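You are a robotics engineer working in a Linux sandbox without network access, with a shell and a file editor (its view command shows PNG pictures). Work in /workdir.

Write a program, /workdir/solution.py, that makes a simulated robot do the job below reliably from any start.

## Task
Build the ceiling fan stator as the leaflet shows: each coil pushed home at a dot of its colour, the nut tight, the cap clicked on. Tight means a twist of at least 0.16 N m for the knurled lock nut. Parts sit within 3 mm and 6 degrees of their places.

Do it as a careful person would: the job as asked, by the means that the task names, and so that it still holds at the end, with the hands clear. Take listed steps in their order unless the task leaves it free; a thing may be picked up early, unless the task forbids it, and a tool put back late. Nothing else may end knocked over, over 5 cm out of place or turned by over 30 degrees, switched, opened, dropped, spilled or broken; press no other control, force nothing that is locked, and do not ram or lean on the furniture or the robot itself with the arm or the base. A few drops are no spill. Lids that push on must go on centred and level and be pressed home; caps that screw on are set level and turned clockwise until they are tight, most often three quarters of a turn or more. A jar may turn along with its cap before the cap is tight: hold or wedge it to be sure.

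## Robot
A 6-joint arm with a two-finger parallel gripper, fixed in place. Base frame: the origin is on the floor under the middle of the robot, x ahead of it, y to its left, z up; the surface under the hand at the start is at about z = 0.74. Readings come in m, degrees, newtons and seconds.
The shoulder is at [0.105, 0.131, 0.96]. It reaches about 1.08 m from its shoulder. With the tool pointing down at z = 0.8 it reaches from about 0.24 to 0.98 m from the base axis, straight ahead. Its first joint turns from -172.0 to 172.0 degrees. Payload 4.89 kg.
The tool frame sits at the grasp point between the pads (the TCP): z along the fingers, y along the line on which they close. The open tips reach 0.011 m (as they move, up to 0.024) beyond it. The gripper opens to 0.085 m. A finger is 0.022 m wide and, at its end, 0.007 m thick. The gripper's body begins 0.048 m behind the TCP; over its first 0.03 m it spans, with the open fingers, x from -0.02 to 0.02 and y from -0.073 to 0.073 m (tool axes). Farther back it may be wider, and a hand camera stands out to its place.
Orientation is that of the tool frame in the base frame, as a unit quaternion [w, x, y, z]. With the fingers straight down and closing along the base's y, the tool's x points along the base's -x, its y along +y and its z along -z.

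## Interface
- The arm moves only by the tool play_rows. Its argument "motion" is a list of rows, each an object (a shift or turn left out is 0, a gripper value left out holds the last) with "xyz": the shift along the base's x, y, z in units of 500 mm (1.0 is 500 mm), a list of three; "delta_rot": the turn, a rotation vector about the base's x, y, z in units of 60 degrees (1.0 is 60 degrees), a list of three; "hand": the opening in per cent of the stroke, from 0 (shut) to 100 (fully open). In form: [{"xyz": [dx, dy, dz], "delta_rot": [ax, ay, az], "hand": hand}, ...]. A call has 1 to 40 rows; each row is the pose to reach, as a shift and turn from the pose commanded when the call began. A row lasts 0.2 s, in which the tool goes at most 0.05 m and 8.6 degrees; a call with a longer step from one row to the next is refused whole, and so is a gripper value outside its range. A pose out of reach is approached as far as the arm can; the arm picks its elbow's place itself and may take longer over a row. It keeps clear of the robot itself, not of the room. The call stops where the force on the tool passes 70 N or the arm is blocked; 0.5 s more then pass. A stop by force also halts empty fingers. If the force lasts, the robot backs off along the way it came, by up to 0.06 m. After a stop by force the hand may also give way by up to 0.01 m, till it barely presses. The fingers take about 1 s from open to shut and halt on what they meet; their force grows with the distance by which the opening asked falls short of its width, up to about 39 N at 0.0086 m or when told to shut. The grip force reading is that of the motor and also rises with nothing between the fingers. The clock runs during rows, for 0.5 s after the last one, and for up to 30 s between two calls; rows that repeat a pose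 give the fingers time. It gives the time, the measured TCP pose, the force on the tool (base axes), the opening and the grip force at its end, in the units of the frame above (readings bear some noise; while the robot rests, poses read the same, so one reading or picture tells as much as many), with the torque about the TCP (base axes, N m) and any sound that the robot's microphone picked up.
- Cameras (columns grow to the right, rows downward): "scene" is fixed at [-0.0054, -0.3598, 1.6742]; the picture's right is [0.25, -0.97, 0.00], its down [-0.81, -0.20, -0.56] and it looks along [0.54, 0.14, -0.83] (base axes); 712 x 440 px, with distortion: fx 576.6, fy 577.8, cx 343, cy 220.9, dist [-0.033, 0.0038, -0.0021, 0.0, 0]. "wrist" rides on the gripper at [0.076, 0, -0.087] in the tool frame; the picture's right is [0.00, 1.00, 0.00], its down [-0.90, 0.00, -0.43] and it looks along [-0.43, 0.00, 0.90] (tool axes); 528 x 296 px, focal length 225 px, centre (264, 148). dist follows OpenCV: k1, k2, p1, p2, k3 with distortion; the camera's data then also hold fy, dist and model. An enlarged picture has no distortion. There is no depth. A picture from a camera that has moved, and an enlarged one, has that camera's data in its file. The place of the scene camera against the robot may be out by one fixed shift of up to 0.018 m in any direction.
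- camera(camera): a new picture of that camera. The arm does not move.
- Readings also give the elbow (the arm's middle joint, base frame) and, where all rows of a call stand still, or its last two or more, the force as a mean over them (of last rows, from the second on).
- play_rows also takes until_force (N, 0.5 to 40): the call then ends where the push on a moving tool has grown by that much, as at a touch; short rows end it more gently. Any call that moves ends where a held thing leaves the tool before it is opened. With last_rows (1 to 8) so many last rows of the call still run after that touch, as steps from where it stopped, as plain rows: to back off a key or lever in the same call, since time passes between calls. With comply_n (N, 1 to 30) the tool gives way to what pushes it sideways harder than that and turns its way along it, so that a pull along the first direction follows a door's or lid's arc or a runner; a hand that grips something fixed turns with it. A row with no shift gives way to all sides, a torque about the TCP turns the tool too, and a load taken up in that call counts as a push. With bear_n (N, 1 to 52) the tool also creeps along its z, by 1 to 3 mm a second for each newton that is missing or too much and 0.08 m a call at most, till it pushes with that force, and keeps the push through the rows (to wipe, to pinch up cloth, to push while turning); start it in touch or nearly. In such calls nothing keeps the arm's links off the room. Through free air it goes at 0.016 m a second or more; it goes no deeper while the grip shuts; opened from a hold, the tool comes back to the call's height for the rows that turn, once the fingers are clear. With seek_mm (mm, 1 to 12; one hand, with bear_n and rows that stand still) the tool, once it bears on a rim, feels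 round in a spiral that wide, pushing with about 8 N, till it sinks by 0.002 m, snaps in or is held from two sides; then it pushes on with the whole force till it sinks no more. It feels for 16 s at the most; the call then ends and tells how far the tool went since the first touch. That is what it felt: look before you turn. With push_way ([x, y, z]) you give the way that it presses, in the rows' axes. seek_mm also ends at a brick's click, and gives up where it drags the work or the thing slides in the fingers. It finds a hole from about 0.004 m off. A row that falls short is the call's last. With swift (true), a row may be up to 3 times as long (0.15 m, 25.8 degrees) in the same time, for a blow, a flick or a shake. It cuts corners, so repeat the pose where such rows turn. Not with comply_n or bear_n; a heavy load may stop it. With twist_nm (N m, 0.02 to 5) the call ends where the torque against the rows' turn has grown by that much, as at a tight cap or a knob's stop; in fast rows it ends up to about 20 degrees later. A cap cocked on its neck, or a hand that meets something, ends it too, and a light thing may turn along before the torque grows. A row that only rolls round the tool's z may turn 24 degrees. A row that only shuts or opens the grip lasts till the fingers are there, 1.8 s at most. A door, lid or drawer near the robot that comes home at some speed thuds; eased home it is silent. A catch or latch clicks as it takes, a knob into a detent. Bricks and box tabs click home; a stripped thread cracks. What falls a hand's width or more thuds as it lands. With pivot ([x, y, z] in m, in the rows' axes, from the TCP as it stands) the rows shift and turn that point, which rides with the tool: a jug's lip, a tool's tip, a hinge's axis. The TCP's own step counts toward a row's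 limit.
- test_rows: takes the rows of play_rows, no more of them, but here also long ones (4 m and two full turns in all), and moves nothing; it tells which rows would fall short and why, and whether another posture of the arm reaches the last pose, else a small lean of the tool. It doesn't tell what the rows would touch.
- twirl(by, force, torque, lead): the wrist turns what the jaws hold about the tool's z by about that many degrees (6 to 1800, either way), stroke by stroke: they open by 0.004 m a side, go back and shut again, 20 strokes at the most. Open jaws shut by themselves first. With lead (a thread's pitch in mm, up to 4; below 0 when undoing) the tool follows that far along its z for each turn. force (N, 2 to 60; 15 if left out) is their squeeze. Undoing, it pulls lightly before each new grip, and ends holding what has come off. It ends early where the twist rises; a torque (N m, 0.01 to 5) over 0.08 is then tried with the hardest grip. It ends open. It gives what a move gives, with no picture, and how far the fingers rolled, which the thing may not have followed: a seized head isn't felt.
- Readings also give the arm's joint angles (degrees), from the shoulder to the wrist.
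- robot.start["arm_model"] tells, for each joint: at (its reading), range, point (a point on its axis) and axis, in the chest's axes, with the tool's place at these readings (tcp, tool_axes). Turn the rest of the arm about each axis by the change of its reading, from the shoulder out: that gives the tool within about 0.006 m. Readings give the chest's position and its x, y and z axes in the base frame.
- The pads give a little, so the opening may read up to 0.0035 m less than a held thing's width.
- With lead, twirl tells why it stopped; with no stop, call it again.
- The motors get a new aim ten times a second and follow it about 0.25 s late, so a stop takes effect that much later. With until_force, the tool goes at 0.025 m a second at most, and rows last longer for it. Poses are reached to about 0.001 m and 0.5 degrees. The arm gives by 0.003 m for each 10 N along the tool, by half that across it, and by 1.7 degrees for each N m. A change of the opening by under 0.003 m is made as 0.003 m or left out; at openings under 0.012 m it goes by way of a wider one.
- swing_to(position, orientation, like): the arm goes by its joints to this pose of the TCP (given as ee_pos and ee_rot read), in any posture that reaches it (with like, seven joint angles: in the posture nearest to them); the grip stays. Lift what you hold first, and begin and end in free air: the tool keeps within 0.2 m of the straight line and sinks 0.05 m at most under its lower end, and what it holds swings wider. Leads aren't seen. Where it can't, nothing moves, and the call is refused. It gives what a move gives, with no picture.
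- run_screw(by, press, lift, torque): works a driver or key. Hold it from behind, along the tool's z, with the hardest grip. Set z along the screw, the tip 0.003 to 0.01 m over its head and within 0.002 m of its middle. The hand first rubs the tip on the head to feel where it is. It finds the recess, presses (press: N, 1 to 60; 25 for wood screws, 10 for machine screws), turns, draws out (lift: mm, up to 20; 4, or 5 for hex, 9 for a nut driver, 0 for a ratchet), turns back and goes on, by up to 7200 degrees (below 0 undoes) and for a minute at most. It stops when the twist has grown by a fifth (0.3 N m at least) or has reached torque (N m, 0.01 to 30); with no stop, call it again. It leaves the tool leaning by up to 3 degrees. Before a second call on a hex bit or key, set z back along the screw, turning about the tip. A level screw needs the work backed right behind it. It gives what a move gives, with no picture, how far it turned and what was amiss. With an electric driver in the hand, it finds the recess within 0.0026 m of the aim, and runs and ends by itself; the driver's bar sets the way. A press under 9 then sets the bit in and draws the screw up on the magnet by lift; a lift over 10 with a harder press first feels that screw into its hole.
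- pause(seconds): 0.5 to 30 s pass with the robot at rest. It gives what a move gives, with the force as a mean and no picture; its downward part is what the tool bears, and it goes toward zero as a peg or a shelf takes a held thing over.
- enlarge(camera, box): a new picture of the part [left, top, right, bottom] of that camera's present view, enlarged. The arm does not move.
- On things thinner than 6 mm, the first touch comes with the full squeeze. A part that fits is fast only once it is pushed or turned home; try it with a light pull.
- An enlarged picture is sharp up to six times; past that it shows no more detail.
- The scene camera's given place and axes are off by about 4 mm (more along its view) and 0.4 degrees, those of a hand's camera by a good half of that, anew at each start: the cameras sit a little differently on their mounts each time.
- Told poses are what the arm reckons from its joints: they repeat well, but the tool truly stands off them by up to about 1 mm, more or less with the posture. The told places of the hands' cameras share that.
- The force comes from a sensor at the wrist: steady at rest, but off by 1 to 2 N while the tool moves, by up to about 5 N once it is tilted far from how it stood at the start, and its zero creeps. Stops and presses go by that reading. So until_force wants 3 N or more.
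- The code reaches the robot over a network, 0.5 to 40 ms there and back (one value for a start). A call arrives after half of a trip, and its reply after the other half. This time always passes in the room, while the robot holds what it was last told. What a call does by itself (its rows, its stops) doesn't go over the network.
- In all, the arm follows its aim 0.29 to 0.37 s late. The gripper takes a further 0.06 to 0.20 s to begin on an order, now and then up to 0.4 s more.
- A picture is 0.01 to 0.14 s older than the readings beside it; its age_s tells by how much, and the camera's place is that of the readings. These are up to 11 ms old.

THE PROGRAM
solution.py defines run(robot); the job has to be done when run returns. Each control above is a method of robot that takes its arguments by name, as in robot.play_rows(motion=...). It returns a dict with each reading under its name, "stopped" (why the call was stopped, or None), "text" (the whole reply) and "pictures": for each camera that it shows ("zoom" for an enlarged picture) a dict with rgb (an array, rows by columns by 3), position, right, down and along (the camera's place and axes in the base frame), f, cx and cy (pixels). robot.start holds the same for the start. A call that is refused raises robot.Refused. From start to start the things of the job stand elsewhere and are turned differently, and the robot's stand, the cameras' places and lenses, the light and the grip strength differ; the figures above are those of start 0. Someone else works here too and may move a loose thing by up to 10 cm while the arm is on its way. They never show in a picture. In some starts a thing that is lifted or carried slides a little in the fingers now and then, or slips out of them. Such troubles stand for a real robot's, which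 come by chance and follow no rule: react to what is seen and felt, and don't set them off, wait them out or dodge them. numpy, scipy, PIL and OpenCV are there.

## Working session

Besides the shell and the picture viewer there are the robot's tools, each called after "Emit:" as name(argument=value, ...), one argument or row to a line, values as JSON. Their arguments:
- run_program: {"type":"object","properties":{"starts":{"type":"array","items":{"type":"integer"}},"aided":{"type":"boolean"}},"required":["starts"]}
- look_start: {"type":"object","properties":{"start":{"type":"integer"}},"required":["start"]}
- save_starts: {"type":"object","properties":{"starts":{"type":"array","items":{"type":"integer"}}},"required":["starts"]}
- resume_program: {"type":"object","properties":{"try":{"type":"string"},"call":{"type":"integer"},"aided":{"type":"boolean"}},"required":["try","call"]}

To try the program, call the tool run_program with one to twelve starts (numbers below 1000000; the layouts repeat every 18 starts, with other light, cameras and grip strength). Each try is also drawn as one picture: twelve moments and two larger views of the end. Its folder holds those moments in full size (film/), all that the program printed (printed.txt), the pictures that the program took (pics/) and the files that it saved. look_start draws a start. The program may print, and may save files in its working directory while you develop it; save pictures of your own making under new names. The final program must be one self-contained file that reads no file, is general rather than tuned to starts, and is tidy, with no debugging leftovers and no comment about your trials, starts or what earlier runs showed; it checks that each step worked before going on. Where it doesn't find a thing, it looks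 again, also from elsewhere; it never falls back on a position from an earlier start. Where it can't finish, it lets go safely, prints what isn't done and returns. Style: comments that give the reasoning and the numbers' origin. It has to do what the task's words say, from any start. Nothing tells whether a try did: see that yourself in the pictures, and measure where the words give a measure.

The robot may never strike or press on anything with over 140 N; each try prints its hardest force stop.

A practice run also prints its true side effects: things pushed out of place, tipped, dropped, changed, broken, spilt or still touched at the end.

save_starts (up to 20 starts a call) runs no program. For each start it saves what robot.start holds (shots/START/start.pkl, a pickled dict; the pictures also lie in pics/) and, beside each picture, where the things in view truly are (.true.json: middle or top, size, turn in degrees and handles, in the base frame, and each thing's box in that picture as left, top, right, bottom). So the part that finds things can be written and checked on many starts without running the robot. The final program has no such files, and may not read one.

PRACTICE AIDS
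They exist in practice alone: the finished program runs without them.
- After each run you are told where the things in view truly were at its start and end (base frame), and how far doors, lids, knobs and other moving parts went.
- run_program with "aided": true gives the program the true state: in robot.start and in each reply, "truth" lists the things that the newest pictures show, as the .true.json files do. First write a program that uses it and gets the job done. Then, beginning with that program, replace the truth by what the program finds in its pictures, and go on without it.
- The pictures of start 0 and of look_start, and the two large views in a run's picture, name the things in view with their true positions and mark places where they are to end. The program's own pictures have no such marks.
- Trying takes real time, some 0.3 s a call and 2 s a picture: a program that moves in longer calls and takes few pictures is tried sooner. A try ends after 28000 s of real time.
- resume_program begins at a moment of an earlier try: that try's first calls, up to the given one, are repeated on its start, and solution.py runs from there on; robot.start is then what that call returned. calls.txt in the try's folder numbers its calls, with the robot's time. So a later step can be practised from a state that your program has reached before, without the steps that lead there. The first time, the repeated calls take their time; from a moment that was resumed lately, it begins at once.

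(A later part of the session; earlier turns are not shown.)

```bash
cd /workdir && cat src/60_plan.py src/70_bench.py
```

```text
# ---------------------------------------------------------------- keeping clear of things
SHAFT_HEIGHT = 0.069   # over the core
ROOMY = 0.005          # a gap that the errors of arm and pictures do not use up


def thin_out(points, cell):
    """One point per cube of this size, and the number of points that each stands for."""
    cubes = np.floor(points / cell).astype(np.int64) @ (1, 1 << 16, 1 << 32)
    _, index, counts = np.unique(cubes, return_index=True, return_counts=True)
    return points[index], counts


def fixed_points(board):
    """Points on the board's upper edge and on the stator with its coils and shaft."""
    edge = board.grid(0.002)
    edge = np.vstack([edge[0], edge[-1], edge[:, 0], edge[:, -1]])
    disc = level_grid(board.core + UP * 0.007, STATOR_RADIUS, 0.004)
    shaft = [board.core + level(h) * 0.008 + UP * z for h in range(0, 360, 45)
             for z in np.arange(0, SHAFT_HEIGHT + 0.006, 0.004)]
    return np.vstack([edge, disc[board.from_shaft(disc) < STATOR_RADIUS], shaft])


def hand_boxes(opening):
    """Lower and upper corners of boxes in the tool frame that hold the hand's half with y > 0.
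    All but the first two have 4 mm to spare, as their sizes are less sure."""
    y, tip = opening / 2, tip_reach(opening)
    boxes = np.array([
        [-0.011, y, tip - 0.019, 0.011, y + 0.008, tip],             # end of the finger
        [-0.0135, y, tip - 0.038, 0.0135, y + 0.018, tip - 0.019],   # its root
        [-0.024, 0, tip - 0.055, 0.024, y + 0.037, tip - 0.038],     # links
        [-0.024, 0, -0.078, 0.024, 0.074, tip - 0.055],              # body
        [-0.044, 0, -0.110, 0.044, 0.074, -0.074],
        [-0.049, 0, -0.230, 0.049, 0.049, -0.110],                   # flange and force sensor
        [0.040, 0, -0.125, 0.100, 0.021, -0.066]])                   # camera
    return boxes[:, :3], boxes[:, 3:]


class Obstacles:
    """Points on everything that the hand must not touch, and the ground under them."""

    def __init__(self, points, board, kinematics):
        self.points, self.board, self.kinematics = points.astype(np.float32), board, kinematics
        self.tree = cKDTree(points)

    def gap(self, pose, opening, load=None):
        """The room round hand, wrist and `load` (a Grasp) at this pose; -1 if it is out of reach."""
        if not self.kinematics.reaches(pose):
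            return -1.0
        low, high = hand_boxes(opening)
        if load:
            half = np.abs(load.in_hand.R) @ load.kind.half
            low, high = np.vstack([low, load.in_hand.p - half]), np.vstack([high, load.in_hand.p + half])
        local = pose.to_local(self.points)
        local[:, 1] = np.abs(local[:, 1])
        local = local[((local > low.min(0) - 0.012) & (local < high.max(0) + 0.012)).all(1), None]
        gaps = np.r_[np.maximum(low - local, local - high).max(-1).min(-1), [0.012] * 3]
        # The ground's height is known to a millimetre, so less room will do there.
        picks = np.array(list(product((0, 1), repeat=3)), bool)[:, None]
        corners = np.where(picks, high, low).reshape(-1, 3)
        corners = pose.to_world(np.vstack([corners, corners * (1, -1, 1)]))
        over_ground = (corners[:, 2] - self.board.ground(corners)).min() + 0.003
        # Wrist housings and forearm are balls of 70 mm.
        joints = self.kinematics.solve(pose)[1]
        balls = np.vstack([joints[:3], joints[2] + np.outer((0.2, 0.4), joints[3] - joints[2])])
        round_arm = min(self.tree.query(balls, k=[3])[0].min(), balls[:, 2].min() - self.board.top) - 0.07
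        # The two nearest points may be strays of the stereo matcher.
        return float(min(np.partition(gaps, 2)[2], over_ground, round_arm))

    def approach_gap(self, pose, opening):
        """The same for the way in along the fingers, and for the way down to that."""
        back = [backed_off(pose, share * APPROACH) for share in (0, 0.5, 1)]
        return min(self.gap(p, opening) for p in back + [back[-1].shifted(UP * 0.05)])


# ---------------------------------------------------------------- choosing a grasp
APPROACH = 0.035
STAND_TILTS = (-58, 35)   # beyond these tilts the hand's body or its camera comes down to the board
# How far the finger tips pass a part's middle. They stay 2 mm or more over its foot, and over the
# cup's rim when they bring the spacer.
TIPS_PAST = {CUP: 0.0015, SPACER: 0.001, BEARING: 0.003, WASHER: 0.003, NUT: 0.0035, CAP: 0.005,
             **{kind: 0.006 for kind in COILS.values()}}


def backed_off(pose, by):
    return pose.shifted(-pose.R[:, 2] * by)


class Grasp:
    """A way to take a part. Only a part that is taken straight from above while it stands upright
    is `final`, fit to be mounted; any other is set down on the board first."""

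    def __init__(self, part, R, width, past, spare):
        self.kind, self.width, self.opening = part.kind, width, min(OPEN, width + 2 * spare)
        self.pose = Pose(part.pose.p - R[:, 2] * (tip_reach(width) - past), R)
        self.in_hand = self.pose.inverse() * part.pose
        along_hole = not part.kind.is_round and abs(self.in_hand.R[1, 0]) > 0.5
        self.final = part.upright and R[2, 2] < -0.9999 and not along_hole

    def tilt_to_lay(self, axes):
        """The least tilt of the hand that brings one of these axes of the part upright, if any."""
        ups = [sign * self.in_hand.R[:, axis] for axis in axes for sign in (1, -1)]
        tilts = [np.degrees(np.arctan2(-up[0], -up[2])) for up in ups if abs(up[1]) < 0.15]
        return min((t for t in tilts if STAND_TILTS[0] <= t <= STAND_TILTS[1]), key=abs, default=None)

    def set_down_tilt(self):
        """Upright if that can be done; else a part is laid flat, to be stood up from there."""
        standing = self.tilt_to_lay([2])
        if standing is not None:
            return standing
        if not self.kind.is_round:
            return self.tilt_to_lay([0, 1])
        tilt = np.degrees(np.arcsin(-self.pose.R[2, 0]))
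        return tilt if abs(self.pose.R[2, 1]) < 0.15 and tilt <= STAND_TILTS[1] else None


def grasp_options(part):
    """(cost, Grasp) pairs. The cost counts the steps still to come, and a little for awkwardness."""
    kind, R = part.kind, part.pose.R
    if kind.is_round:
        ring = frame_on(R[:, 2], UP + (1e-6, 0, 0))
        pinches = [(ring @ level(heading), 2 * kind.half[0]) for heading in range(0, 360, 15)]
    else:
        pinches = [(sign * R[:, i], 2 * kind.half[i]) for i in range(3) for sign in (1, -1)]
    for y, width in pinches:
        if abs(y[2]) > 0.7:
            continue
        down = frame_on(y, -UP)[:, 0]
        for tilt in (0, 10, -10, 20, -20, 28, -30, 33, -38, -45, -51, -56):
            z = turn(y, -tilt) @ down
            for shallow, tight in product((0, 1), repeat=2):
                grasp = Grasp(part, np.column_stack([np.cross(y, z), y, z]), width,
                              TIPS_PAST[kind] - 0.004 * shallow * (kind.half[2] > 0.008), 0.003 if tight else 0.006)
                if grasp.set_down_tilt() is not None:
                    steps = 0 if grasp.final else 1 if grasp.tilt_to_lay([2]) is not None else 2
                    yield 4 * steps + abs(tilt) / 30 + 3 * abs(y[2]) + 1.5 * (shallow + tight), grasp


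def plan_grasp(part, obstacles, failed=()):
    """The (cost, Grasp) that is cheapest once lack of room is counted in; None if there is none.
    Grasps like those at the poses `failed` are shunned."""
    best = None
    for cost, grasp in sorted(grasp_options(part), key=first):
        if best and cost >= best[0]:
            break
        gap = obstacles.approach_gap(grasp.pose, grasp.opening)
        if gap < -0.008:
            continue
        cost += 0.5 * (1000 * max(0.0, ROOMY - gap)) ** 2 + abs(obstacles.kinematics.roll_of(grasp.pose)) / 200
        cost += 10 * sum(np.linalg.norm(pose.p - grasp.pose.p) < 0.02 and abs(pose.R[:, 1] @ grasp.pose.R[:, 1]) > 0.95
                         and angle_between(pose.R[:, 2], grasp.pose.R[:, 2]) < 15 for pose in failed)
        if best is None or cost < best[0]:
            best = (cost, grasp)
    return best


def plan_set_down(grasp, obstacles, near):
    """The tool pose that sets the held part on a free spot of the board from which the next grasp
    is easy, or None."""
    board, tilt = obstacles.board, grasp.set_down_tilt()
    tilt = 0.0 if tilt is None else tilt
    spots = board.grid(0.015, inset=0.015 + grasp.kind.half[0]).reshape(-1, 3)
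    on_board = obstacles.points[obstacles.points[:, 2] > board.top + 0.003]
    room = cKDTree(on_board[:, :2]).query(spots[:, :2], k=[3])[0][:, 0] - grasp.kind.half[0]
    merit = np.minimum(room, 0.05) - 0.04 * np.linalg.norm((spots - near)[:, :2], axis=1)
    enough = 1.0 if grasp.tilt_to_lay([2]) is not None else 6.5   # cost of the plain next grasp
    best, tried = None, 0
    for spot in spots[np.argsort(-merit)[:120:3]]:
        for swing in (0, 30, -30, 60, -60, 90, -90, 120, -120, 150, -150):
            R = tool_down(heading_of(-spot) + swing, tilt)
            lying = Pose(spot + UP * grasp.kind.depth_below(R @ grasp.in_hand.R), R @ grasp.in_hand.R)
            pose = Pose(lying.p - R @ grasp.in_hand.p, R)
            if obstacles.approach_gap(pose, grasp.width + 0.012) < ROOMY - 0.001:
                continue
            flat = min(laid_flat(grasp.kind, lying.R), key=lambda F: np.linalg.norm(turn_between(F, lying.R)))
            then = plan_grasp(Part(grasp.kind, Pose(lying.p, flat), 1.0, True), obstacles)
            if then and (best is None or then[0] < best[0]):
                best = (then[0], pose)
            tried += 1
            if best and (best[0] < enough or tried >= 30):
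                return best[1]


def round_the_stator(start, end, core, radius):
    """Corners of the level way from start to end that keeps this far from the shaft."""
    a, b = (start - core)[:2], (end - core)[:2]
    sweep = (heading_of(b) - heading_of(a) + 180) % 360 - 180
    normal = np.array([b[1] - a[1], a[0] - b[0]])
    corners = []
    for share in np.linspace(0, 1, 2 + int(abs(sweep) / 12))[1:-1]:
        out = level(heading_of(a) + share * sweep)
        straight = (normal @ a) / (normal @ out[:2])
        corners.append(np.r_[core[:2], start[2] + share * (end[2] - start[2])] + out * max(radius, straight))
    return corners


# ---------------------------------------------------------------- what lies on the bench
COIL_HOME = 0.0585      # from the shaft to the middle of a coil that lies against the hub
TOOTH_DROP = 0.0066     # from the core's top to the middle of a tooth
MAYBE, SURE = 0.12, 0.3   # qualities: worth a close look; confirmed by it


class Bench:
    """Keeps track of the loose parts and the obstacles, and moves the hand between them."""

    def __init__(self, arm, eyes, board, phase):
        self.arm, self.eyes, self.board, self.phase = arm, eyes, board, phase
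        self.fixed = fixed_points(board)
        self.cloud = np.zeros((0, 3))
        self.parts = []
        self.surveys = 0

    def obstacles(self, without=None):
        cloud = self.cloud
        if without:
            # Stereo fattens outlines by about 3 mm.
            cloud = cloud[without.kind.outside_by(without.pose, cloud) > 0.004]
        others = [part.pose.to_world(part.kind.samples[3.5][:, :3]) for part in self.parts
                  if part is not without and part.quality > SURE]
        return Obstacles(np.vstack([self.fixed, cloud, *others]), self.board, self.arm.kinematics)

    def take_away(self, part):
        self.cloud = self.cloud[part.kind.outside_by(part.pose, self.cloud) > 0.007]
        self.parts.remove(part)

    def tooth(self, number, radius=COIL_HOME):
        """The pose of a coil on this tooth, its middle that far from the shaft."""
        heading = self.phase + 30 * number
        return Pose(self.board.core + level(heading) * radius - UP * TOOTH_DROP, turn(UP, heading))

    def travel(self, goal, grip=None, load=None):
        """Up, across and down to `goal`. A load goes low and round the stator, so that it neither
        falls far nor onto the work if it slips."""
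        arm, obstacles, core = self.arm, self.obstacles(), self.board.core
        opening = load.width if load else OPEN
        best = None
        for height, turning in product((0.012, 0.055, 0.125) if load else (0.11, 0.18), ((0, 1), (0.5, 1), (0, 0.5))):
            start, end = (pose.shifted(UP * max(0.0, core[2] + height - pose.p[2])) for pose in (arm.aim, goal))
            via = round_the_stator(start.p, end.p, core, STATOR_RADIUS + 0.04) if load else ()
            poses = arm.line(start, end, 0.03 if load else 0.048, via, turning)
            gap = min(obstacles.gap(pose, opening, load) for pose in poses)
            if best is None or gap > best[0] + 0.002:
                best = (gap, start, poses)
            if gap > 0.009:
                break
        _, start, poses = best
        if start.p[2] > arm.aim.p[2] + 0.001:
            arm.go(start, step=0.03)
        arm.follow(poses, grip)
        if poses[-1].p[2] > goal.p[2] + 0.0001:
            arm.go(goal, step=0.03)

    def look(self, target, distance, headings, stations):
        """Views of `target` from stations (shift sideways, zoom) in a row; the first two make a
        stereo pair. Far targets need a tilted hand. Returns None if no stance will do."""
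        obstacles = self.obstacles()
        headings = sorted(headings, key=lambda heading: level(heading) @ target)[:2]
        for tilt, heading, farther in product(range(0, 50, 5), headings, (0, 0.05)):
            middle = stance(target, distance + farther, heading, tilt)
            inward = middle.R[:, 1] * (np.sign(middle.R[:, 1] @ (self.board.core - target)) or 1)
            poses = [middle.shifted(inward * shift) for shift, _ in stations]
            if all(obstacles.gap(pose, OPEN) > 0.01 for pose in poses):
                break
        else:
            return None
        views = []
        for pose, (_, zoom) in zip(poses, stations):
            self.travel(pose, grip=OPEN)
            views.append(self.eyes.view(target, zoom, self.board))
        self.note_obstacles(*sorted(views[:2], key=lambda view: view.pose.p @ middle.R[:, 1]), distance + farther)
        return views

    def note_obstacles(self, left, right, distance):
        points, colours = stereo_cloud(left, right, 0.45 * distance, 1.5 * distance)
        # Bare wood has too little pattern to be matched; the board is known anyway.
        tint = colour_features(colours * (BOARD_RGB / left.wood)) - colour_features(BOARD_RGB)
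        bare = (np.abs(tint) < (0.03, 0.03, 0.35)).all(-1)
        bare &= self.board.inside_by(left.on_level(left.project(points), self.board.top)) > -0.002
        points = points[~bare & (points[:, 2] > self.board.ground(points) + 0.02 * distance)]
        points, counts = thin_out(points, 0.003)
        # What these pictures show replaces what was known, except for tall things: they may be thin
        # enough to be missed.
        old = self.cloud
        stale = left.shows(old, 5) & right.shows(old, 5) & (old[:, 2] < self.board.top + 0.05)
        self.cloud = thin_out(np.vstack([points[counts >= 4], old[~stale]]), 0.003)[0]

    def is_loose(self, part):
        """Tells a loose part from one that is mounted, and from the stator's own colours."""
        if self.board.from_shaft(part.pose.p) < 0.012:
            return False
        on_teeth = [np.linalg.norm(part.pose.p - self.tooth(number).p) < 0.016 for number in range(12)]
        return not any(on_teeth) and self.board.inside_by(part.pose.p) > -0.16

    def note_part(self, part):
        """Add a part to the list, unless something at its place explains the pictures better."""
        rivals = [other for other in self.parts if np.linalg.norm(other.pose.p - part.pose.p) < 0.016]
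        if part.quality > MAYBE and self.is_loose(part) and all(o.quality < part.quality for o in rivals):
            self.parts = [other for other in self.parts if other not in rivals] + [part]

    def scan(self, target, kinds, skew=20):
        """Note the parts of these kinds within some 0.18 m of `target` along the board, 0.12 m across.
        The pair is taken askew to the board, since stereo misses edges that run along its base."""
        views = self.look(target, 0.35, self.phase + skew + np.array([90, -90]), ((-0.03, 1.85), (0.03, 1.85)))
        for kind in kinds if views else ():
            for guess in find_blobs(kind, views, self.board, target, 0.26)[:12]:
                if self.board.inside_by(guess) > -0.16 and all(view.shows(guess, 10) for view in views):
                    self.note_part(fit_part(kind, views, guess, self.board, False))

    def survey(self, kinds):
        """Scan the board and its surroundings, each time from other places than the last."""
        board, again = self.board, self.surveys % 2
        self.surveys += 1
        (u0, v0), (u1, v1) = board.low + (0.04, 0.06), board.high - (0.02, 0.03)
        along = np.linspace(u0 - 0.06 * again, u1 + 0.04 * again, 3 + again)
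        for i, u in enumerate(along):
            for v in (v0 - 0.02 * again, v1 + 0.03 * again)[::1 if i % 2 else -1]:
                self.scan(board.frame.to_world([u, v, 0.01]), kinds, -20 if again else 20)

    def examine(self, guess):
        """Look closely at a part from the list, just before it is taken, since it may have been
        moved. The third view, from well aside, tells its tilt. Returns the part as it is, or None."""
        self.parts.remove(guess)
        kind, target = guess.kind, guess.pose.p
        views = self.look(target, 0.26, self.phase + np.arange(45, 360, 90), ((-0.025, 2), (0.025, 2), (0.14, 3)))
        if not views:
            return None
        places = [np.r_[target[:2], target[2] - kind.depth_below(guess.pose.R)]]
        places += [blob for blob in find_blobs(kind, views[:2], self.board, target, 0.05)
                   if 0.008 < np.linalg.norm((blob - target)[:2]) < 0.035]
        for place in places:
            part = fit_part(kind, views, place, self.board, True)
            if part.quality > SURE and self.is_loose(part):
                self.parts = [o for o in self.parts if np.linalg.norm(o.pose.p - part.pose.p) > 0.016] + [part]
                return part
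        if guess.quality > SURE:
            self.scan(target, [kind], -20)
        return None

    def locate(self, kind):
        """A loose part of this kind, freshly seen: an easy one first, to make room for the others."""
        def effort(part):
            return (part.quality < SURE, not part.upright, self.board.inside_by(part.pose.p) < 0,
                    self.board.from_shaft(part.pose.p) if part.quality > SURE else -part.quality)

        for search in range(3):
            if search:
                self.survey([kind])
            for _ in range(5):
                known = [part for part in self.parts if part.kind is kind]
                part = known and self.examine(min(known, key=effort))
                if part:
                    return part
        return None
```

```bash
cd /workdir && cat src/80_build.py src/90_run.py dev/wrap.py
```

```text
# ---------------------------------------------------------------- the assembly
# Heights over the core. A part's seat is where its underside ends: the spacer stands on the cup's
# 3 mm floor, and the cap's bore takes the shaft's last 13 mm.
SEATS = {CUP: 0.0, SPACER: 0.003, BEARING: 0.023, WASHER: 0.034, NUT: 0.036, CAP: 0.056}
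THREAD_TOP = 0.055
TIGHT = 0.24            # N m: the 0.16 asked for, and room for the sensor's drift
# Sideways and upward shifts for a coil that misses its tooth; the tooth's tip takes it in from 1.2 mm.
COIL_SEARCH = 0.0014 * np.array([(0, 0), (0, 1), (0, -1), (1, 0), (-1, 0), (1, 1), (-1, -1), (1, -1), (-1, 1),
                                 (0, 2), (0, -2)])


class Builder:
    """Takes the parts from the bench and mounts them."""

    def __init__(self, robot):
        self.robot = robot
        self.arm = Arm(robot)
        self.eyes = Eyes(robot, self.arm)
        self.bench = self.core = None
        self.grasp = None        # of the part in the hand
        self.first_sight = None  # that part's pose in the hand, as seen right after gripping
        self.failed_grasps = []
        self.coil_shift = np.zeros(2)

    def get_bearings(self):
        self.core, phase = measure_stator(self.arm, self.eyes, *spot_stator(self.robot, self.arm, self.eyes))
        self.bench = Bench(self.arm, self.eyes, measure_board(self.arm, self.eyes, self.core, phase), phase)
        self.bench.survey(KINDS)

    # ------------------------------------------------------------ taking and setting down
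    def see_load(self, expected):
        """The held part's pose in the tool frame. The pads leave it free only to shift in their
        plane and to turn about the line on which they close."""
        kind, tool = self.grasp.kind, self.arm.pose
        pose = tool * expected
        view = self.eyes.view(pose.p, min(3.0, 0.05 / kind.half[0]), self.bench.board)
        for shift, degrees, step in ((0.004, 12, 2.0), (0.0007, 2, 1.0)):
            pose = refine(kind, [view], pose, ways(tool.R.T[::2], shift, tool.R.T[1:2], degrees), step)[1]
        return tool.inverse() * pose

    def pick(self, part, grasp):
        arm = self.arm
        above = backed_off(grasp.pose, APPROACH)
        self.bench.travel(above, grip=grasp.opening)
        if arm.feel(grasp.pose, 5, step=0.005) and np.linalg.norm(arm.pose.p - grasp.pose.p) > 0.001:
            self.failed_grasps.append(grasp.pose)
            arm.go(above)
            raise Trouble("a finger met something on its way down")
        # The pads give, so the opening reads up to 3.5 mm less than the width.
        if not -0.0035 < arm.set_grip(0) - grasp.width < 0.0015:
            self.failed_grasps.append(grasp.pose)
            arm.set_grip(max(grasp.opening, arm.opening + 0.004))
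            arm.go(above)
            raise Trouble("the fingers did not close on the " + part.kind.name)
        self.bench.take_away(part)
        self.grasp, arm.load_width = grasp, arm.opening
        self.first_sight = self.see_load(grasp.in_hand)
        arm.go(above, step=0.02)

    def check_load(self):
        """Make sure that the part sits in the fingers as it did when they closed. Comparing two
        fits cancels the bias that each has."""
        now, then = self.see_load(self.first_sight), self.first_sight
        turned = np.linalg.norm(turn_between(then.R, now.R))
        if np.linalg.norm(now.p - then.p) > 0.002 or turned > 5:
            self.grasp.in_hand = Pose(self.grasp.in_hand.p + now.p - then.p, now.R @ then.R.T @ self.grasp.in_hand.R)
            self.first_sight = now
            raise Trouble("the " + self.grasp.kind.name + " slid in the fingers")

    def set_down(self):
        """Put the held part on a free spot of the board."""
        arm, bench, grasp = self.arm, self.bench, self.grasp
        pose = plan_set_down(grasp, bench.obstacles(), arm.aim.p)
        if pose is None:
            raise Trouble("no free spot on the board")
        bench.travel(pose.shifted(UP * 0.015), load=grasp)
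        arm.feel(pose.shifted(-UP * 0.003), 3.5, step=0.002)
        placed = Part(grasp.kind, arm.pose * grasp.in_hand, 1.0, True)
        self.let_go(0.012)
        bench.parts.append(placed)
        arm.go(backed_off(arm.aim, APPROACH), step=0.02)

    def let_go(self, by):
        self.arm.set_grip(self.grasp.width + by)
        self.grasp = None

    def fetch(self, kind):
        """Take a part of this kind upright from above, standing it up first if need be."""
        for _ in range(5):
            part = self.bench.locate(kind)
            if part is None:
                raise Missing("no loose " + kind.name + " is to be seen")
            plan = plan_grasp(part, self.bench.obstacles(without=part), self.failed_grasps)
            if plan is None:
                part.quality = SURE   # others of its kind come first now
                raise Trouble("the hand cannot get at the " + kind.name)
            self.pick(part, plan[1])
            if self.grasp.final:
                return
            self.set_down()
        raise Trouble("the " + kind.name + " will not stand")

    def free_hand(self):
        """After a trouble: set down what is held, and look where a dropped part has gone."""
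        arm, grasp = self.arm, self.grasp
        if grasp and arm.load_width:
            self.set_down()
            return
        self.grasp, where = None, arm.pose.p
        arm.go(arm.aim.shifted(UP * max(0.02, self.core[2] + 0.11 - where[2])), step=0.02)
        if grasp:
            self.bench.scan(np.r_[where[:2], self.bench.board.top + 0.01], [grasp.kind])

    # ------------------------------------------------------------ coils
    def at_tooth(self, number):
        """Tool orientation at a tooth: the camera outside, unless the last joint cannot get there."""
        tooth = self.bench.tooth(number, 0.08)
        R = tool_down(heading_of(tooth.R[:, 0]))
        return R if abs(self.arm.kinematics.roll_of(Pose(tooth.p, R))) < ROLL_LIMIT - 3 else turn(UP, 180) @ R

    def mount_coil(self, number):
        """Slide a coil two thirds onto its tooth; any farther, the fingers would jam between its
        neighbours. Then push it home."""
        arm, bench, R = self.arm, self.bench, self.at_tooth(number)
        self.fetch(COILS[DOT_COLOURS[number]])
        offset = R @ self.grasp.in_hand.p

        def holding_at(radius, shift):
            return Pose(bench.tooth(number, radius).p - offset + R[:, 1] * shift[0] + UP * shift[1], R)

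        bench.travel(holding_at(0.105, self.coil_shift), load=self.grasp)
        self.check_load()
        for shift in self.coil_shift + COIL_SEARCH:
            arm.go(holding_at(0.0895, shift), step=0.02)
            arm.feel(holding_at(0.0705, shift), 6)
            if bench.board.from_shaft(arm.pose.p + offset) < 0.073:
                break
            arm.go(holding_at(0.0895, shift), step=0.01)
        else:
            arm.go(holding_at(0.105, shift), step=0.01)
            raise Trouble("the coil does not go onto its tooth")
        self.coil_shift = (self.coil_shift + shift) / 2
        self.let_go(0.005)
        arm.go(holding_at(0.099, shift), step=0.01)
        self.push_home(number)

    def push_home(self, number):
        """Push on the coil's outer flange with the fingers astride the tooth, which is 12 mm wide."""
        arm, bench, R = self.arm, self.bench, self.at_tooth(number)

        def pushing_at(radius):
            # Half the coil and half a finger lie between the coil's middle and the TCP.
            return Pose(bench.tooth(number, radius + 0.022).p + R[:, 1] * self.coil_shift[0] + UP * 0.018, R)

        ready = pushing_at(0.077)
        if np.linalg.norm(arm.aim.p - ready.p) > 0.01:
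            bench.travel(ready, grip=0.016)
        arm.go(ready, grip=0.016)
        for force in (14, 28, 40):
            met = arm.feel(pushing_at(COIL_HOME - 0.002 - force / 3000), force, step=0.002)
            short = bench.board.from_shaft(arm.pose.p) - 0.022 - COIL_HOME
            arm.go(ready, step=0.01)
            if short < 0.0013:
                break
        if short < -0.003 or not met:
            raise Trouble("the coil is not on its tooth")

    def coils_amiss(self):
        """{tooth: how far its coil stands out, or None if it has none of its colour} from pictures."""
        bench, amiss = self.bench, {}
        views = bench.look(self.core, 0.28, bench.phase + np.arange(45, 360, 90), ((-0.025, 2), (0.025, 2)))
        for number, colour in enumerate(DOT_COLOURS):
            home = bench.tooth(number)
            pose = refine(COILS[colour], views, home, ways(home.R.T[:2] * [[1], [0.1]], 0.004), 1.0)[1]
            evidence, covered = match(COILS[colour], views, pose.p[None], pose.R[None], 1.0)
            out = (pose.p - home.p) @ home.R[:, 0]
            if evidence.sum() < 0.0 * covered.sum():
                amiss[number] = None
            elif out > 0.002:
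                amiss[number] = out
        return amiss

    # ------------------------------------------------------------ parts on the shaft
    def on_axis(self, height):
        """The tool over the shaft with its TCP this far over the core, the last joint mid-range."""
        return self.arm.kinematics.with_roll(self.core + UP * height, -UP, 0.0)

    def thread_on(self, kind, goal, force):
        """Bring a part over the shaft and lower it till its underside is at `goal` or it meets
        `force`. If it lands on the shaft's top or on the thread's shoulder, it feels its way in."""
        arm, bench = self.arm, self.bench
        self.fetch(kind)
        foot = self.grasp.in_hand.p + (0, 0, kind.half[2])

        def holding_at(height):
            axis = self.on_axis(height)
            return axis.shifted(-axis.R @ foot)

        def height():
            return arm.pose.to_world(foot)[2] - self.core[2]

        over = holding_at(SHAFT_HEIGHT + 0.007)
        beside = over.shifted(unit((arm.aim.p - self.core) * (1, 1, 0)) * (STATOR_RADIUS + 0.045))
        bench.travel(beside.shifted(-UP * 0.06), load=self.grasp)
        arm.go(beside, step=0.02)
        self.check_load()
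        arm.go(over, step=0.03)
        rim = (THREAD_TOP if kind is not CAP else SHAFT_HEIGHT - 0.004) - 0.003
        for _ in range(3):
            if not arm.feel(holding_at(goal - force / 3000), force) or height() < rim:
                return
            arm.go(holding_at(height() + 0.001), step=0.002)
            arm.bear(force, 1.0, seek_mm=3)
            if height() < rim:
                arm.feel(arm.aim.shifted(UP * (goal - height() - 0.002)), 5)
                return
        arm.go(over, step=0.01)
        arm.go(beside, step=0.03)
        raise Trouble("the " + kind.name + " does not go onto the shaft")

    def press(self, top, forces, opening=0.0175):
        """Press down with the finger tips, astride the shaft unless they are shut, with one force
        after the other till the tips get down to `top`. Returns how far they stay over it, and
        whether something clicked."""
        arm, tips = self.arm, tip_reach(opening)
        clear = self.on_axis(SHAFT_HEIGHT + 0.012 + tips)
        arm.go(clear, step=0.02)
        arm.set_grip(opening)
        arm.feel(self.on_axis(top + tips - 0.003), 4, step=0.004)
        clicked = False
        for force in forces:
            arm.bear(force, 3.0)
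            clicked |= arm.heard("snap", "click")
            left = arm.pose.p[2] - tips - self.core[2] - top
            if left < 0.001:
                break
        arm.go(clear.shifted(UP * 0.015), step=0.02)
        return left, clicked

    def mount_ring(self, kind):
        """Cup, spacer, bearing or washer. Only the bearing is a press fit, and it may take more than
        the 23 N at which a part slides in the fingers, so the tips finish the job."""
        self.thread_on(kind, SEATS[kind], 18 if kind is BEARING else 8)
        self.let_go(0.005)
        top = SEATS[SPACER] if kind is CUP else SEATS[kind] + 2 * kind.half[2]
        left, _ = self.press(top, (30, 50, 50) if kind is BEARING else (10, 25, 45))
        if abs(left) > 0.002:
            raise Stuck(f"the {kind.name} stays {1000 * left:.1f} mm off its seat")

    def holds_twist(self):
        """Grip the nut and turn it a little; tight, it answers with the full twist."""
        arm = self.arm
        arm.go(self.on_axis(SEATS[NUT] + 0.003 + tip_reach(2 * NUT.half[0])), grip=0.046, step=0.01)
        idle = arm.reading["wrist_torque"][2]
        arm.set_grip(0)
        for _ in range(12):
            arm.play([Pose(arm.aim.p, turn(-UP, 1.0) @ arm.aim.R)] * 2)
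            twist = arm.reading["wrist_torque"][2] - idle
            if twist > TIGHT - 0.03:
                break
        arm.set_grip(0.046)
        return twist > TIGHT - 0.03

    def mount_nut(self):
        arm = self.arm
        self.thread_on(NUT, SEATS[NUT], 6)
        self.grasp = arm.load_width = None
        # The nut has 7 mm of thread to run down, which takes some six turns.
        for _ in range(5):
            reply = arm.take(self.robot.twirl(by=1200, force=15, torque=TIGHT, lead=1.5))
            arm.grip = arm.opening
            if reply["stopped"]:
                arm.go(self.on_axis(SHAFT_HEIGHT + 0.035), step=0.02)
                if self.holds_twist():
                    break
        else:
            raise Stuck("the nut does not get tight")
        left, _ = self.press(SEATS[NUT] + 2 * NUT.half[2], (6,))
        if abs(left) > 0.002:
            raise Stuck(f"the nut is tight {1000 * left:.1f} mm off its seat")

    def mount_cap(self):
        """The cap comes to rest 1.4 mm over its seat and snaps on from there."""
        self.thread_on(CAP, SEATS[CAP], 8)
        clicked = self.arm.heard("snap", "click")
        self.let_go(0.008)
        left, snapped = self.press(SEATS[CAP] + 2 * CAP.half[2] - 0.002 * (not clicked), (30, 50), opening=0)
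        if not (clicked or snapped):
            raise Stuck("the cap did not click")

    # ------------------------------------------------------------ the whole job
    def persist(self, step, *args):
        """Run a step, starting it afresh after each trouble."""
        for _ in range(8):
            try:
                if self.grasp:
                    self.free_hand()
                return step(*args)
            except (Trouble, self.robot.Refused) as trouble:
                last = trouble
                print("again:", trouble)
                if not self.grasp and self.bench:
                    self.free_hand()
        raise Stuck(last)

    def build(self):
        self.persist(self.get_bearings)
        for colour in ("red", "yellow", "blue"):
            for number in range(12):
                if DOT_COLOURS[number] == colour:
                    self.persist(self.mount_coil, number)
        for number, out in self.persist(self.coils_amiss).items():
            self.persist(self.mount_coil if out is None else self.push_home, number)
        for kind in (CUP, SPACER, BEARING, WASHER):
            self.persist(self.mount_ring, kind)
        self.persist(self.mount_nut)
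        self.persist(self.mount_cap)


class Stuck(Exception):
    pass


class Missing(Stuck):
    pass


def run(robot):
    builder = Builder(robot)
    try:
        builder.build()
    except Stuck as reason:
        print("Not finished:", reason)
    builder.arm.go(builder.arm.aim.shifted(UP * 0.1))


# ======================= development wrapper (not part of the final file)
import pickle, time, traceback
_run = run
_SKIP = ('clock','ee_pos','ee_rot','force','wrist_torque','opening','grip_force','joint angles','elbow','chest position','chest axes',"joints allow a turn about the tool's z of",'truth','mean force')
_LOG = []; _REC = []; _S = {'truth': [], 'n': 0, 'clock': 0}
def _l(*a):
    _LOG.append(' '.join(str(x) for x in a))
def _r(x, n=1, k=1000): return np.round(np.asarray(x) * k, n).tolist()
class _Robot:
    def __init__(s, r): s.r = r; s.start = r.start; s.Refused = r.Refused
    def __getattr__(s, name):
        f = getattr(s.r, name)
        def call(**kw):
            _S['n'] += 1
            try: r = f(**kw)
            except s.Refused as e: _l('#%d' % _S['n'], name, 'REFUSED', e); raise
            _S['clock'] = r.get('clock', _S['clock'])
            if name in ('camera', 'enlarge'):
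                _S['truth'] = r.get('truth', []); _l('#%d' % _S['n'], name)
                _REC.append(('pic', _S['n'], list(r['pictures'].values())[0], _S['truth']))
            else:
                o = {k: v for k, v in kw.items() if k != 'motion'}
                _l('#%d' % _S['n'], r['clock'], name[:5], len(kw.get('motion', ())), o or '', r['ee_pos'], r['force'], r['wrist_torque'][2], r['opening'], r['grip_force'], [l[:110] for l in r['text'].split('\n') if l.split(':')[0] not in _SKIP] or '')
            return r
        return call
def _hook(owner, name, after):
    f = getattr(owner, name) if not isinstance(owner, dict) else owner[name]
    def g(*a, **k):
        t = time.process_time(); r = f(*a, **k); after(r, time.process_time() - t, *a); return r
    if isinstance(owner, dict): owner[name] = g
    else: setattr(owner, name, g)
def _near(p):
    T = [t for t in _S['truth'] if np.linalg.norm(np.array(t['centre']) - p) < .02 and 'core' not in t['name']]
    return [(t['name'], _r(p - np.array(t['centre'])), t['yaw'], t['tilt']) for t in T[:1]]
def _part(p): return p and '%s %s tilt %.0f yaw %.0f q %.2f rest %d' % (p.kind.name, _r(p.pose.p, 3, 1), np.degrees(np.arccos(min(1, abs(p.pose.R[2, 2])))), heading_of(p.pose.R[:, 0]), p.quality, p.resting)
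def _ex(r, t, b, guess):
    _l('* examine', _part(guess), '->', _part(r), r and _near(r.pose.p), '%.1fs' % t); _REC.append(('examine', _S['n'], guess.kind.name, guess.pose.p, r and (r.pose.p, r.pose.R, r.quality, r.resting), b.cloud.astype(np.float32)[np.linalg.norm(b.cloud - guess.pose.p, axis=1) < .3]))
def _sv(r, t, b, kinds):
    _l('* survey %.1fs cloud' % t, len(b.cloud), 'board', _r(b.board.low), _r(b.board.high)); [_l('   ', _part(p)) for p in sorted(b.parts, key=lambda p: (p.kind.name, -p.quality))]
    _REC.append(('survey', _S['n'], b.cloud.astype(np.float32), b.board.core, b.phase, b.eyes.mount, heading_of(b.board.frame.R[:, 0]), b.board.low, b.board.high, b.eyes.wood))
def _sl(r, t, b, expected):
    d = turn_between(b.grasp.in_hand.R, r.R)
    _l('* load', b.grasp.kind.name, _r(r.p - b.grasp.in_hand.p), 'pitch %.1f' % d[1], _near(b.arm.pose.to_world(b.grasp.in_hand.p)))
    _REC.append(('load', _S['n'], b.grasp.kind.name, (b.arm.pose.p, b.arm.pose.R), (b.grasp.in_hand.p, b.grasp.in_hand.R), (r.p, r.R)))
_pick = Builder.pick
def _pk(b, part, g):
    ob = b.bench.obstacles(without=part)
    _l('* pick', part.kind.name, 'final', g.final, 'tilt %.0f' % np.degrees(np.arcsin(-g.pose.R[2, 0])), 'w', _r(g.width), 'open', _r(g.opening), 'gap', _r(ob.approach_gap(g.pose, g.opening)), 'then', g.set_down_tilt(), 'roll %.0f' % b.arm.kinematics.roll_of(g.pose))
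    return _pick(b, part, g)
Builder.pick = _pk
_hook(Bench, 'examine', _ex); _hook(Bench, 'survey', _sv); _hook(Builder, 'see_load', _sl)
_hook(Builder, 'press', lambda r, t, *a: _l('* press', _r(r[0]), r[1]))
_hook(Builder, 'coils_amiss', lambda r, t, *a: _l('* amiss', r))
_hook(Builder, 'holds_twist', lambda r, t, *a: _l('* twist', r))
_hook(Builder, 'mount_coil', lambda r, t, b, n: _l('* MOUNTED', n, _r(b.coil_shift)))
_hook(globals(), 'plan_set_down', lambda r, t, *a: _l('* set_down', r and _r(r.p, 3, 1), '%.1fs' % t))
_hook(globals(), 'measure_stator', lambda r, t, a, e, *x: _l('* stator', _r(r[0]), round(r[1], 2), _r(e.mount, 2)))
_print = print
def print(*a): _print(_S['n'], *[str(x)[:90] for x in a]); _l('* PRINT', *a)
def run(robot):
    try: _run(_Robot(robot))
    except BaseException: _l(traceback.format_exc()); _print(traceback.format_exc()[-600:])
    finally:
        open('log.txt', 'w').write('\n'.join(_LOG) + '\n'); pickle.dump(_REC, open('rec.pkl', 'wb'))
```

Emit:
run_program(
  starts=[1,2],
  aided=true,
)

```text
start 1: the program ran to its end; ended at 570 s after 381 calls; force stops 0; side effects: cf coil7 is still touched; picture: runs/013_start1/film.png
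truly, at the start (base frame, m): red coil middle [0.749, -0.183, 0.766], turned -90.0 degrees; red coil middle [0.799, -0.134, 0.766], turned -45.0 degrees; yellow coil middle [0.795, -0.053, 0.766], turned -135.0 degrees; yellow coil middle [0.718, -0.131, 0.766], turned -135.0 degrees; blue coil middle [0.668, 0.093, 0.754], turned 73.0 degrees; blue coil middle [0.753, -0.011, 0.766], turned -45.0 degrees; red coil middle [0.655, 0.035, 0.766], turned 142.0 degrees; red coil middle [0.732, -0.087, 0.766], turned -31.0 degrees; yellow coil middle [0.675, -0.088, 0.766], turned -45.0 degrees; yellow coil middle [0.709, -0.023, 0.766], turned -5.0 degrees; blue coil middle [0.883, -0.056, 0.751], turned 170.0 degrees; blue coil middle [0.613, -0.086, 0.766], turned -149.0 degrees; joint cup middle [0.485, -0.484, 0.757], turned 165.0 degrees; shaft spacer middle [0.452, -0.377, 0.762], turned -159.0 degrees; shaft bearing middle [0.472, -0.312, 0.757], turned -82.0 degrees; fibre washer middle [0.392, -0.414, 0.763], turned -135.0 degrees
truly, at the end (base frame, m): red coil middle [0.454, -0.201, 0.763], turned 126.0 degrees; red coil middle [0.799, -0.134, 0.766], turned -45.0 degrees; yellow coil middle [0.795, -0.053, 0.766], turned -135.0 degrees; yellow coil middle [0.718, -0.131, 0.766], turned -135.0 degrees; blue coil middle [0.668, 0.093, 0.754], turned 73.0 degrees; blue coil middle [0.753, -0.011, 0.766], turned -45.0 degrees; red coil middle [0.655, 0.035, 0.766], turned 142.0 degrees; red coil middle [0.667, -0.167, 0.912], turned -135.0 degrees; yellow coil middle [0.675, -0.088, 0.766], turned -45.0 degrees; yellow coil middle [0.709, -0.023, 0.766], turned -5.0 degrees; blue coil middle [0.883, -0.056, 0.751], turned 170.0 degrees; blue coil middle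 [0.613, -0.086, 0.766], turned -149.0 degrees; joint cup middle [0.485, -0.484, 0.757], turned 165.0 degrees; shaft spacer middle [0.452, -0.377, 0.762], turned -159.0 degrees; shaft bearing middle [0.472, -0.312, 0.757], turned -82.0 degrees; fibre washer middle [0.392, -0.414, 0.763], turned -135.0 degrees
51 again: the fingers did not close on the red coil
118 again: the red coil slid in the fingers
140 again: the red coil slid in the fingers
163 again: the red coil slid in the fingers
182 again: the fingers did not close on the red coil
297 again: the red coil slid in the fingers
338 again: the red coil slid in the fingers
380 again: the red coil slid in the fingers
380 Not finished: the red coil slid in the fingers

start 2: the program ran to its end; ended at 462 s after 291 calls; force stops 0; side effects: cf coil7 is still touched; picture: runs/013_start2/film.png
truly, at the start (base frame, m): red coil middle [0.901, -0.157, 0.766], turned 105.0 degrees; red coil middle [0.885, -0.097, 0.766], turned -79.0 degrees; yellow coil middle [0.94, 0.039, 0.751], turned -34.0 degrees; yellow coil middle [0.812, -0.129, 0.766], turned -78.0 degrees; blue coil middle [0.799, 0.092, 0.766], turned 126.0 degrees; blue coil middle [0.859, 0.025, 0.766], turned -45.0 degrees; red coil middle [0.732, 0.043, 0.766], turned -71.0 degrees; red coil middle [0.863, -0.034, 0.766], turned 178.0 degrees; yellow coil middle [0.781, -0.053, 0.766], turned -45.0 degrees; yellow coil middle [0.82, -0.014, 0.766], turned -45.0 degrees; blue coil middle [0.962, -0.101, 0.766], turned -75.0 degrees; blue coil middle [0.749, 0.003, 0.766], turned 39.0 degrees; joint cup middle [0.62, -0.418, 0.757], turned -31.0 degrees; shaft spacer middle [0.579, -0.277, 0.762], turned 18.0 degrees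; shaft bearing middle [0.551, -0.325, 0.757], turned -135.0 degrees; fibre washer middle [0.498, -0.378, 0.763], turned -135.0 degrees
truly, at the end (base frame, m): red coil middle [0.741, -0.163, 0.809], turned 45.0 degrees; red coil middle [0.938, -0.055, 0.766], turned -78.0 degrees; yellow coil middle [0.812, -0.129, 0.766], turned -78.0 degrees; blue coil middle [0.799, 0.092, 0.766], turned 126.0 degrees; blue coil middle [0.859, 0.025, 0.766], turned -45.0 degrees; red coil middle [0.727, -0.102, 0.912], turned 75.0 degrees; yellow coil middle [0.781, -0.053, 0.766], turned -45.0 degrees; yellow coil middle [0.82, -0.014, 0.766], turned -45.0 degrees; blue coil middle [0.962, -0.101, 0.766], turned -75.0 degrees; blue coil middle [0.749, 0.003, 0.766], turned 39.0 degrees; joint cup middle [0.62, -0.418, 0.757], turned -31.0 degrees; shaft spacer middle [0.579, -0.277, 0.762], turned 18.0 degrees; shaft bearing middle [0.551, -0.325, 0.757], turned -135.0 degrees; fibre washer middle [0.498, -0.378, 0.763], turned -135.0 degrees; knurled lock nut middle [0.495, -0.249, 0.758], turned -42.0 degrees; shaft cap middle [0.448, -0.301, 0.761], turned 40.0 degrees
75 again: the fingers did not close on the red coil
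98 again: the part slipped out of the fingers
119 again: the red coil slid in the fingers
141 again: the red coil slid in the fingers
183 again: the red coil slid in the fingers
206 again: the red coil slid in the fingers
248 again: the red coil slid in the fingers
290 again: the red coil slid in the fingers
290 Not finished: the red coil slid in the fingers
```

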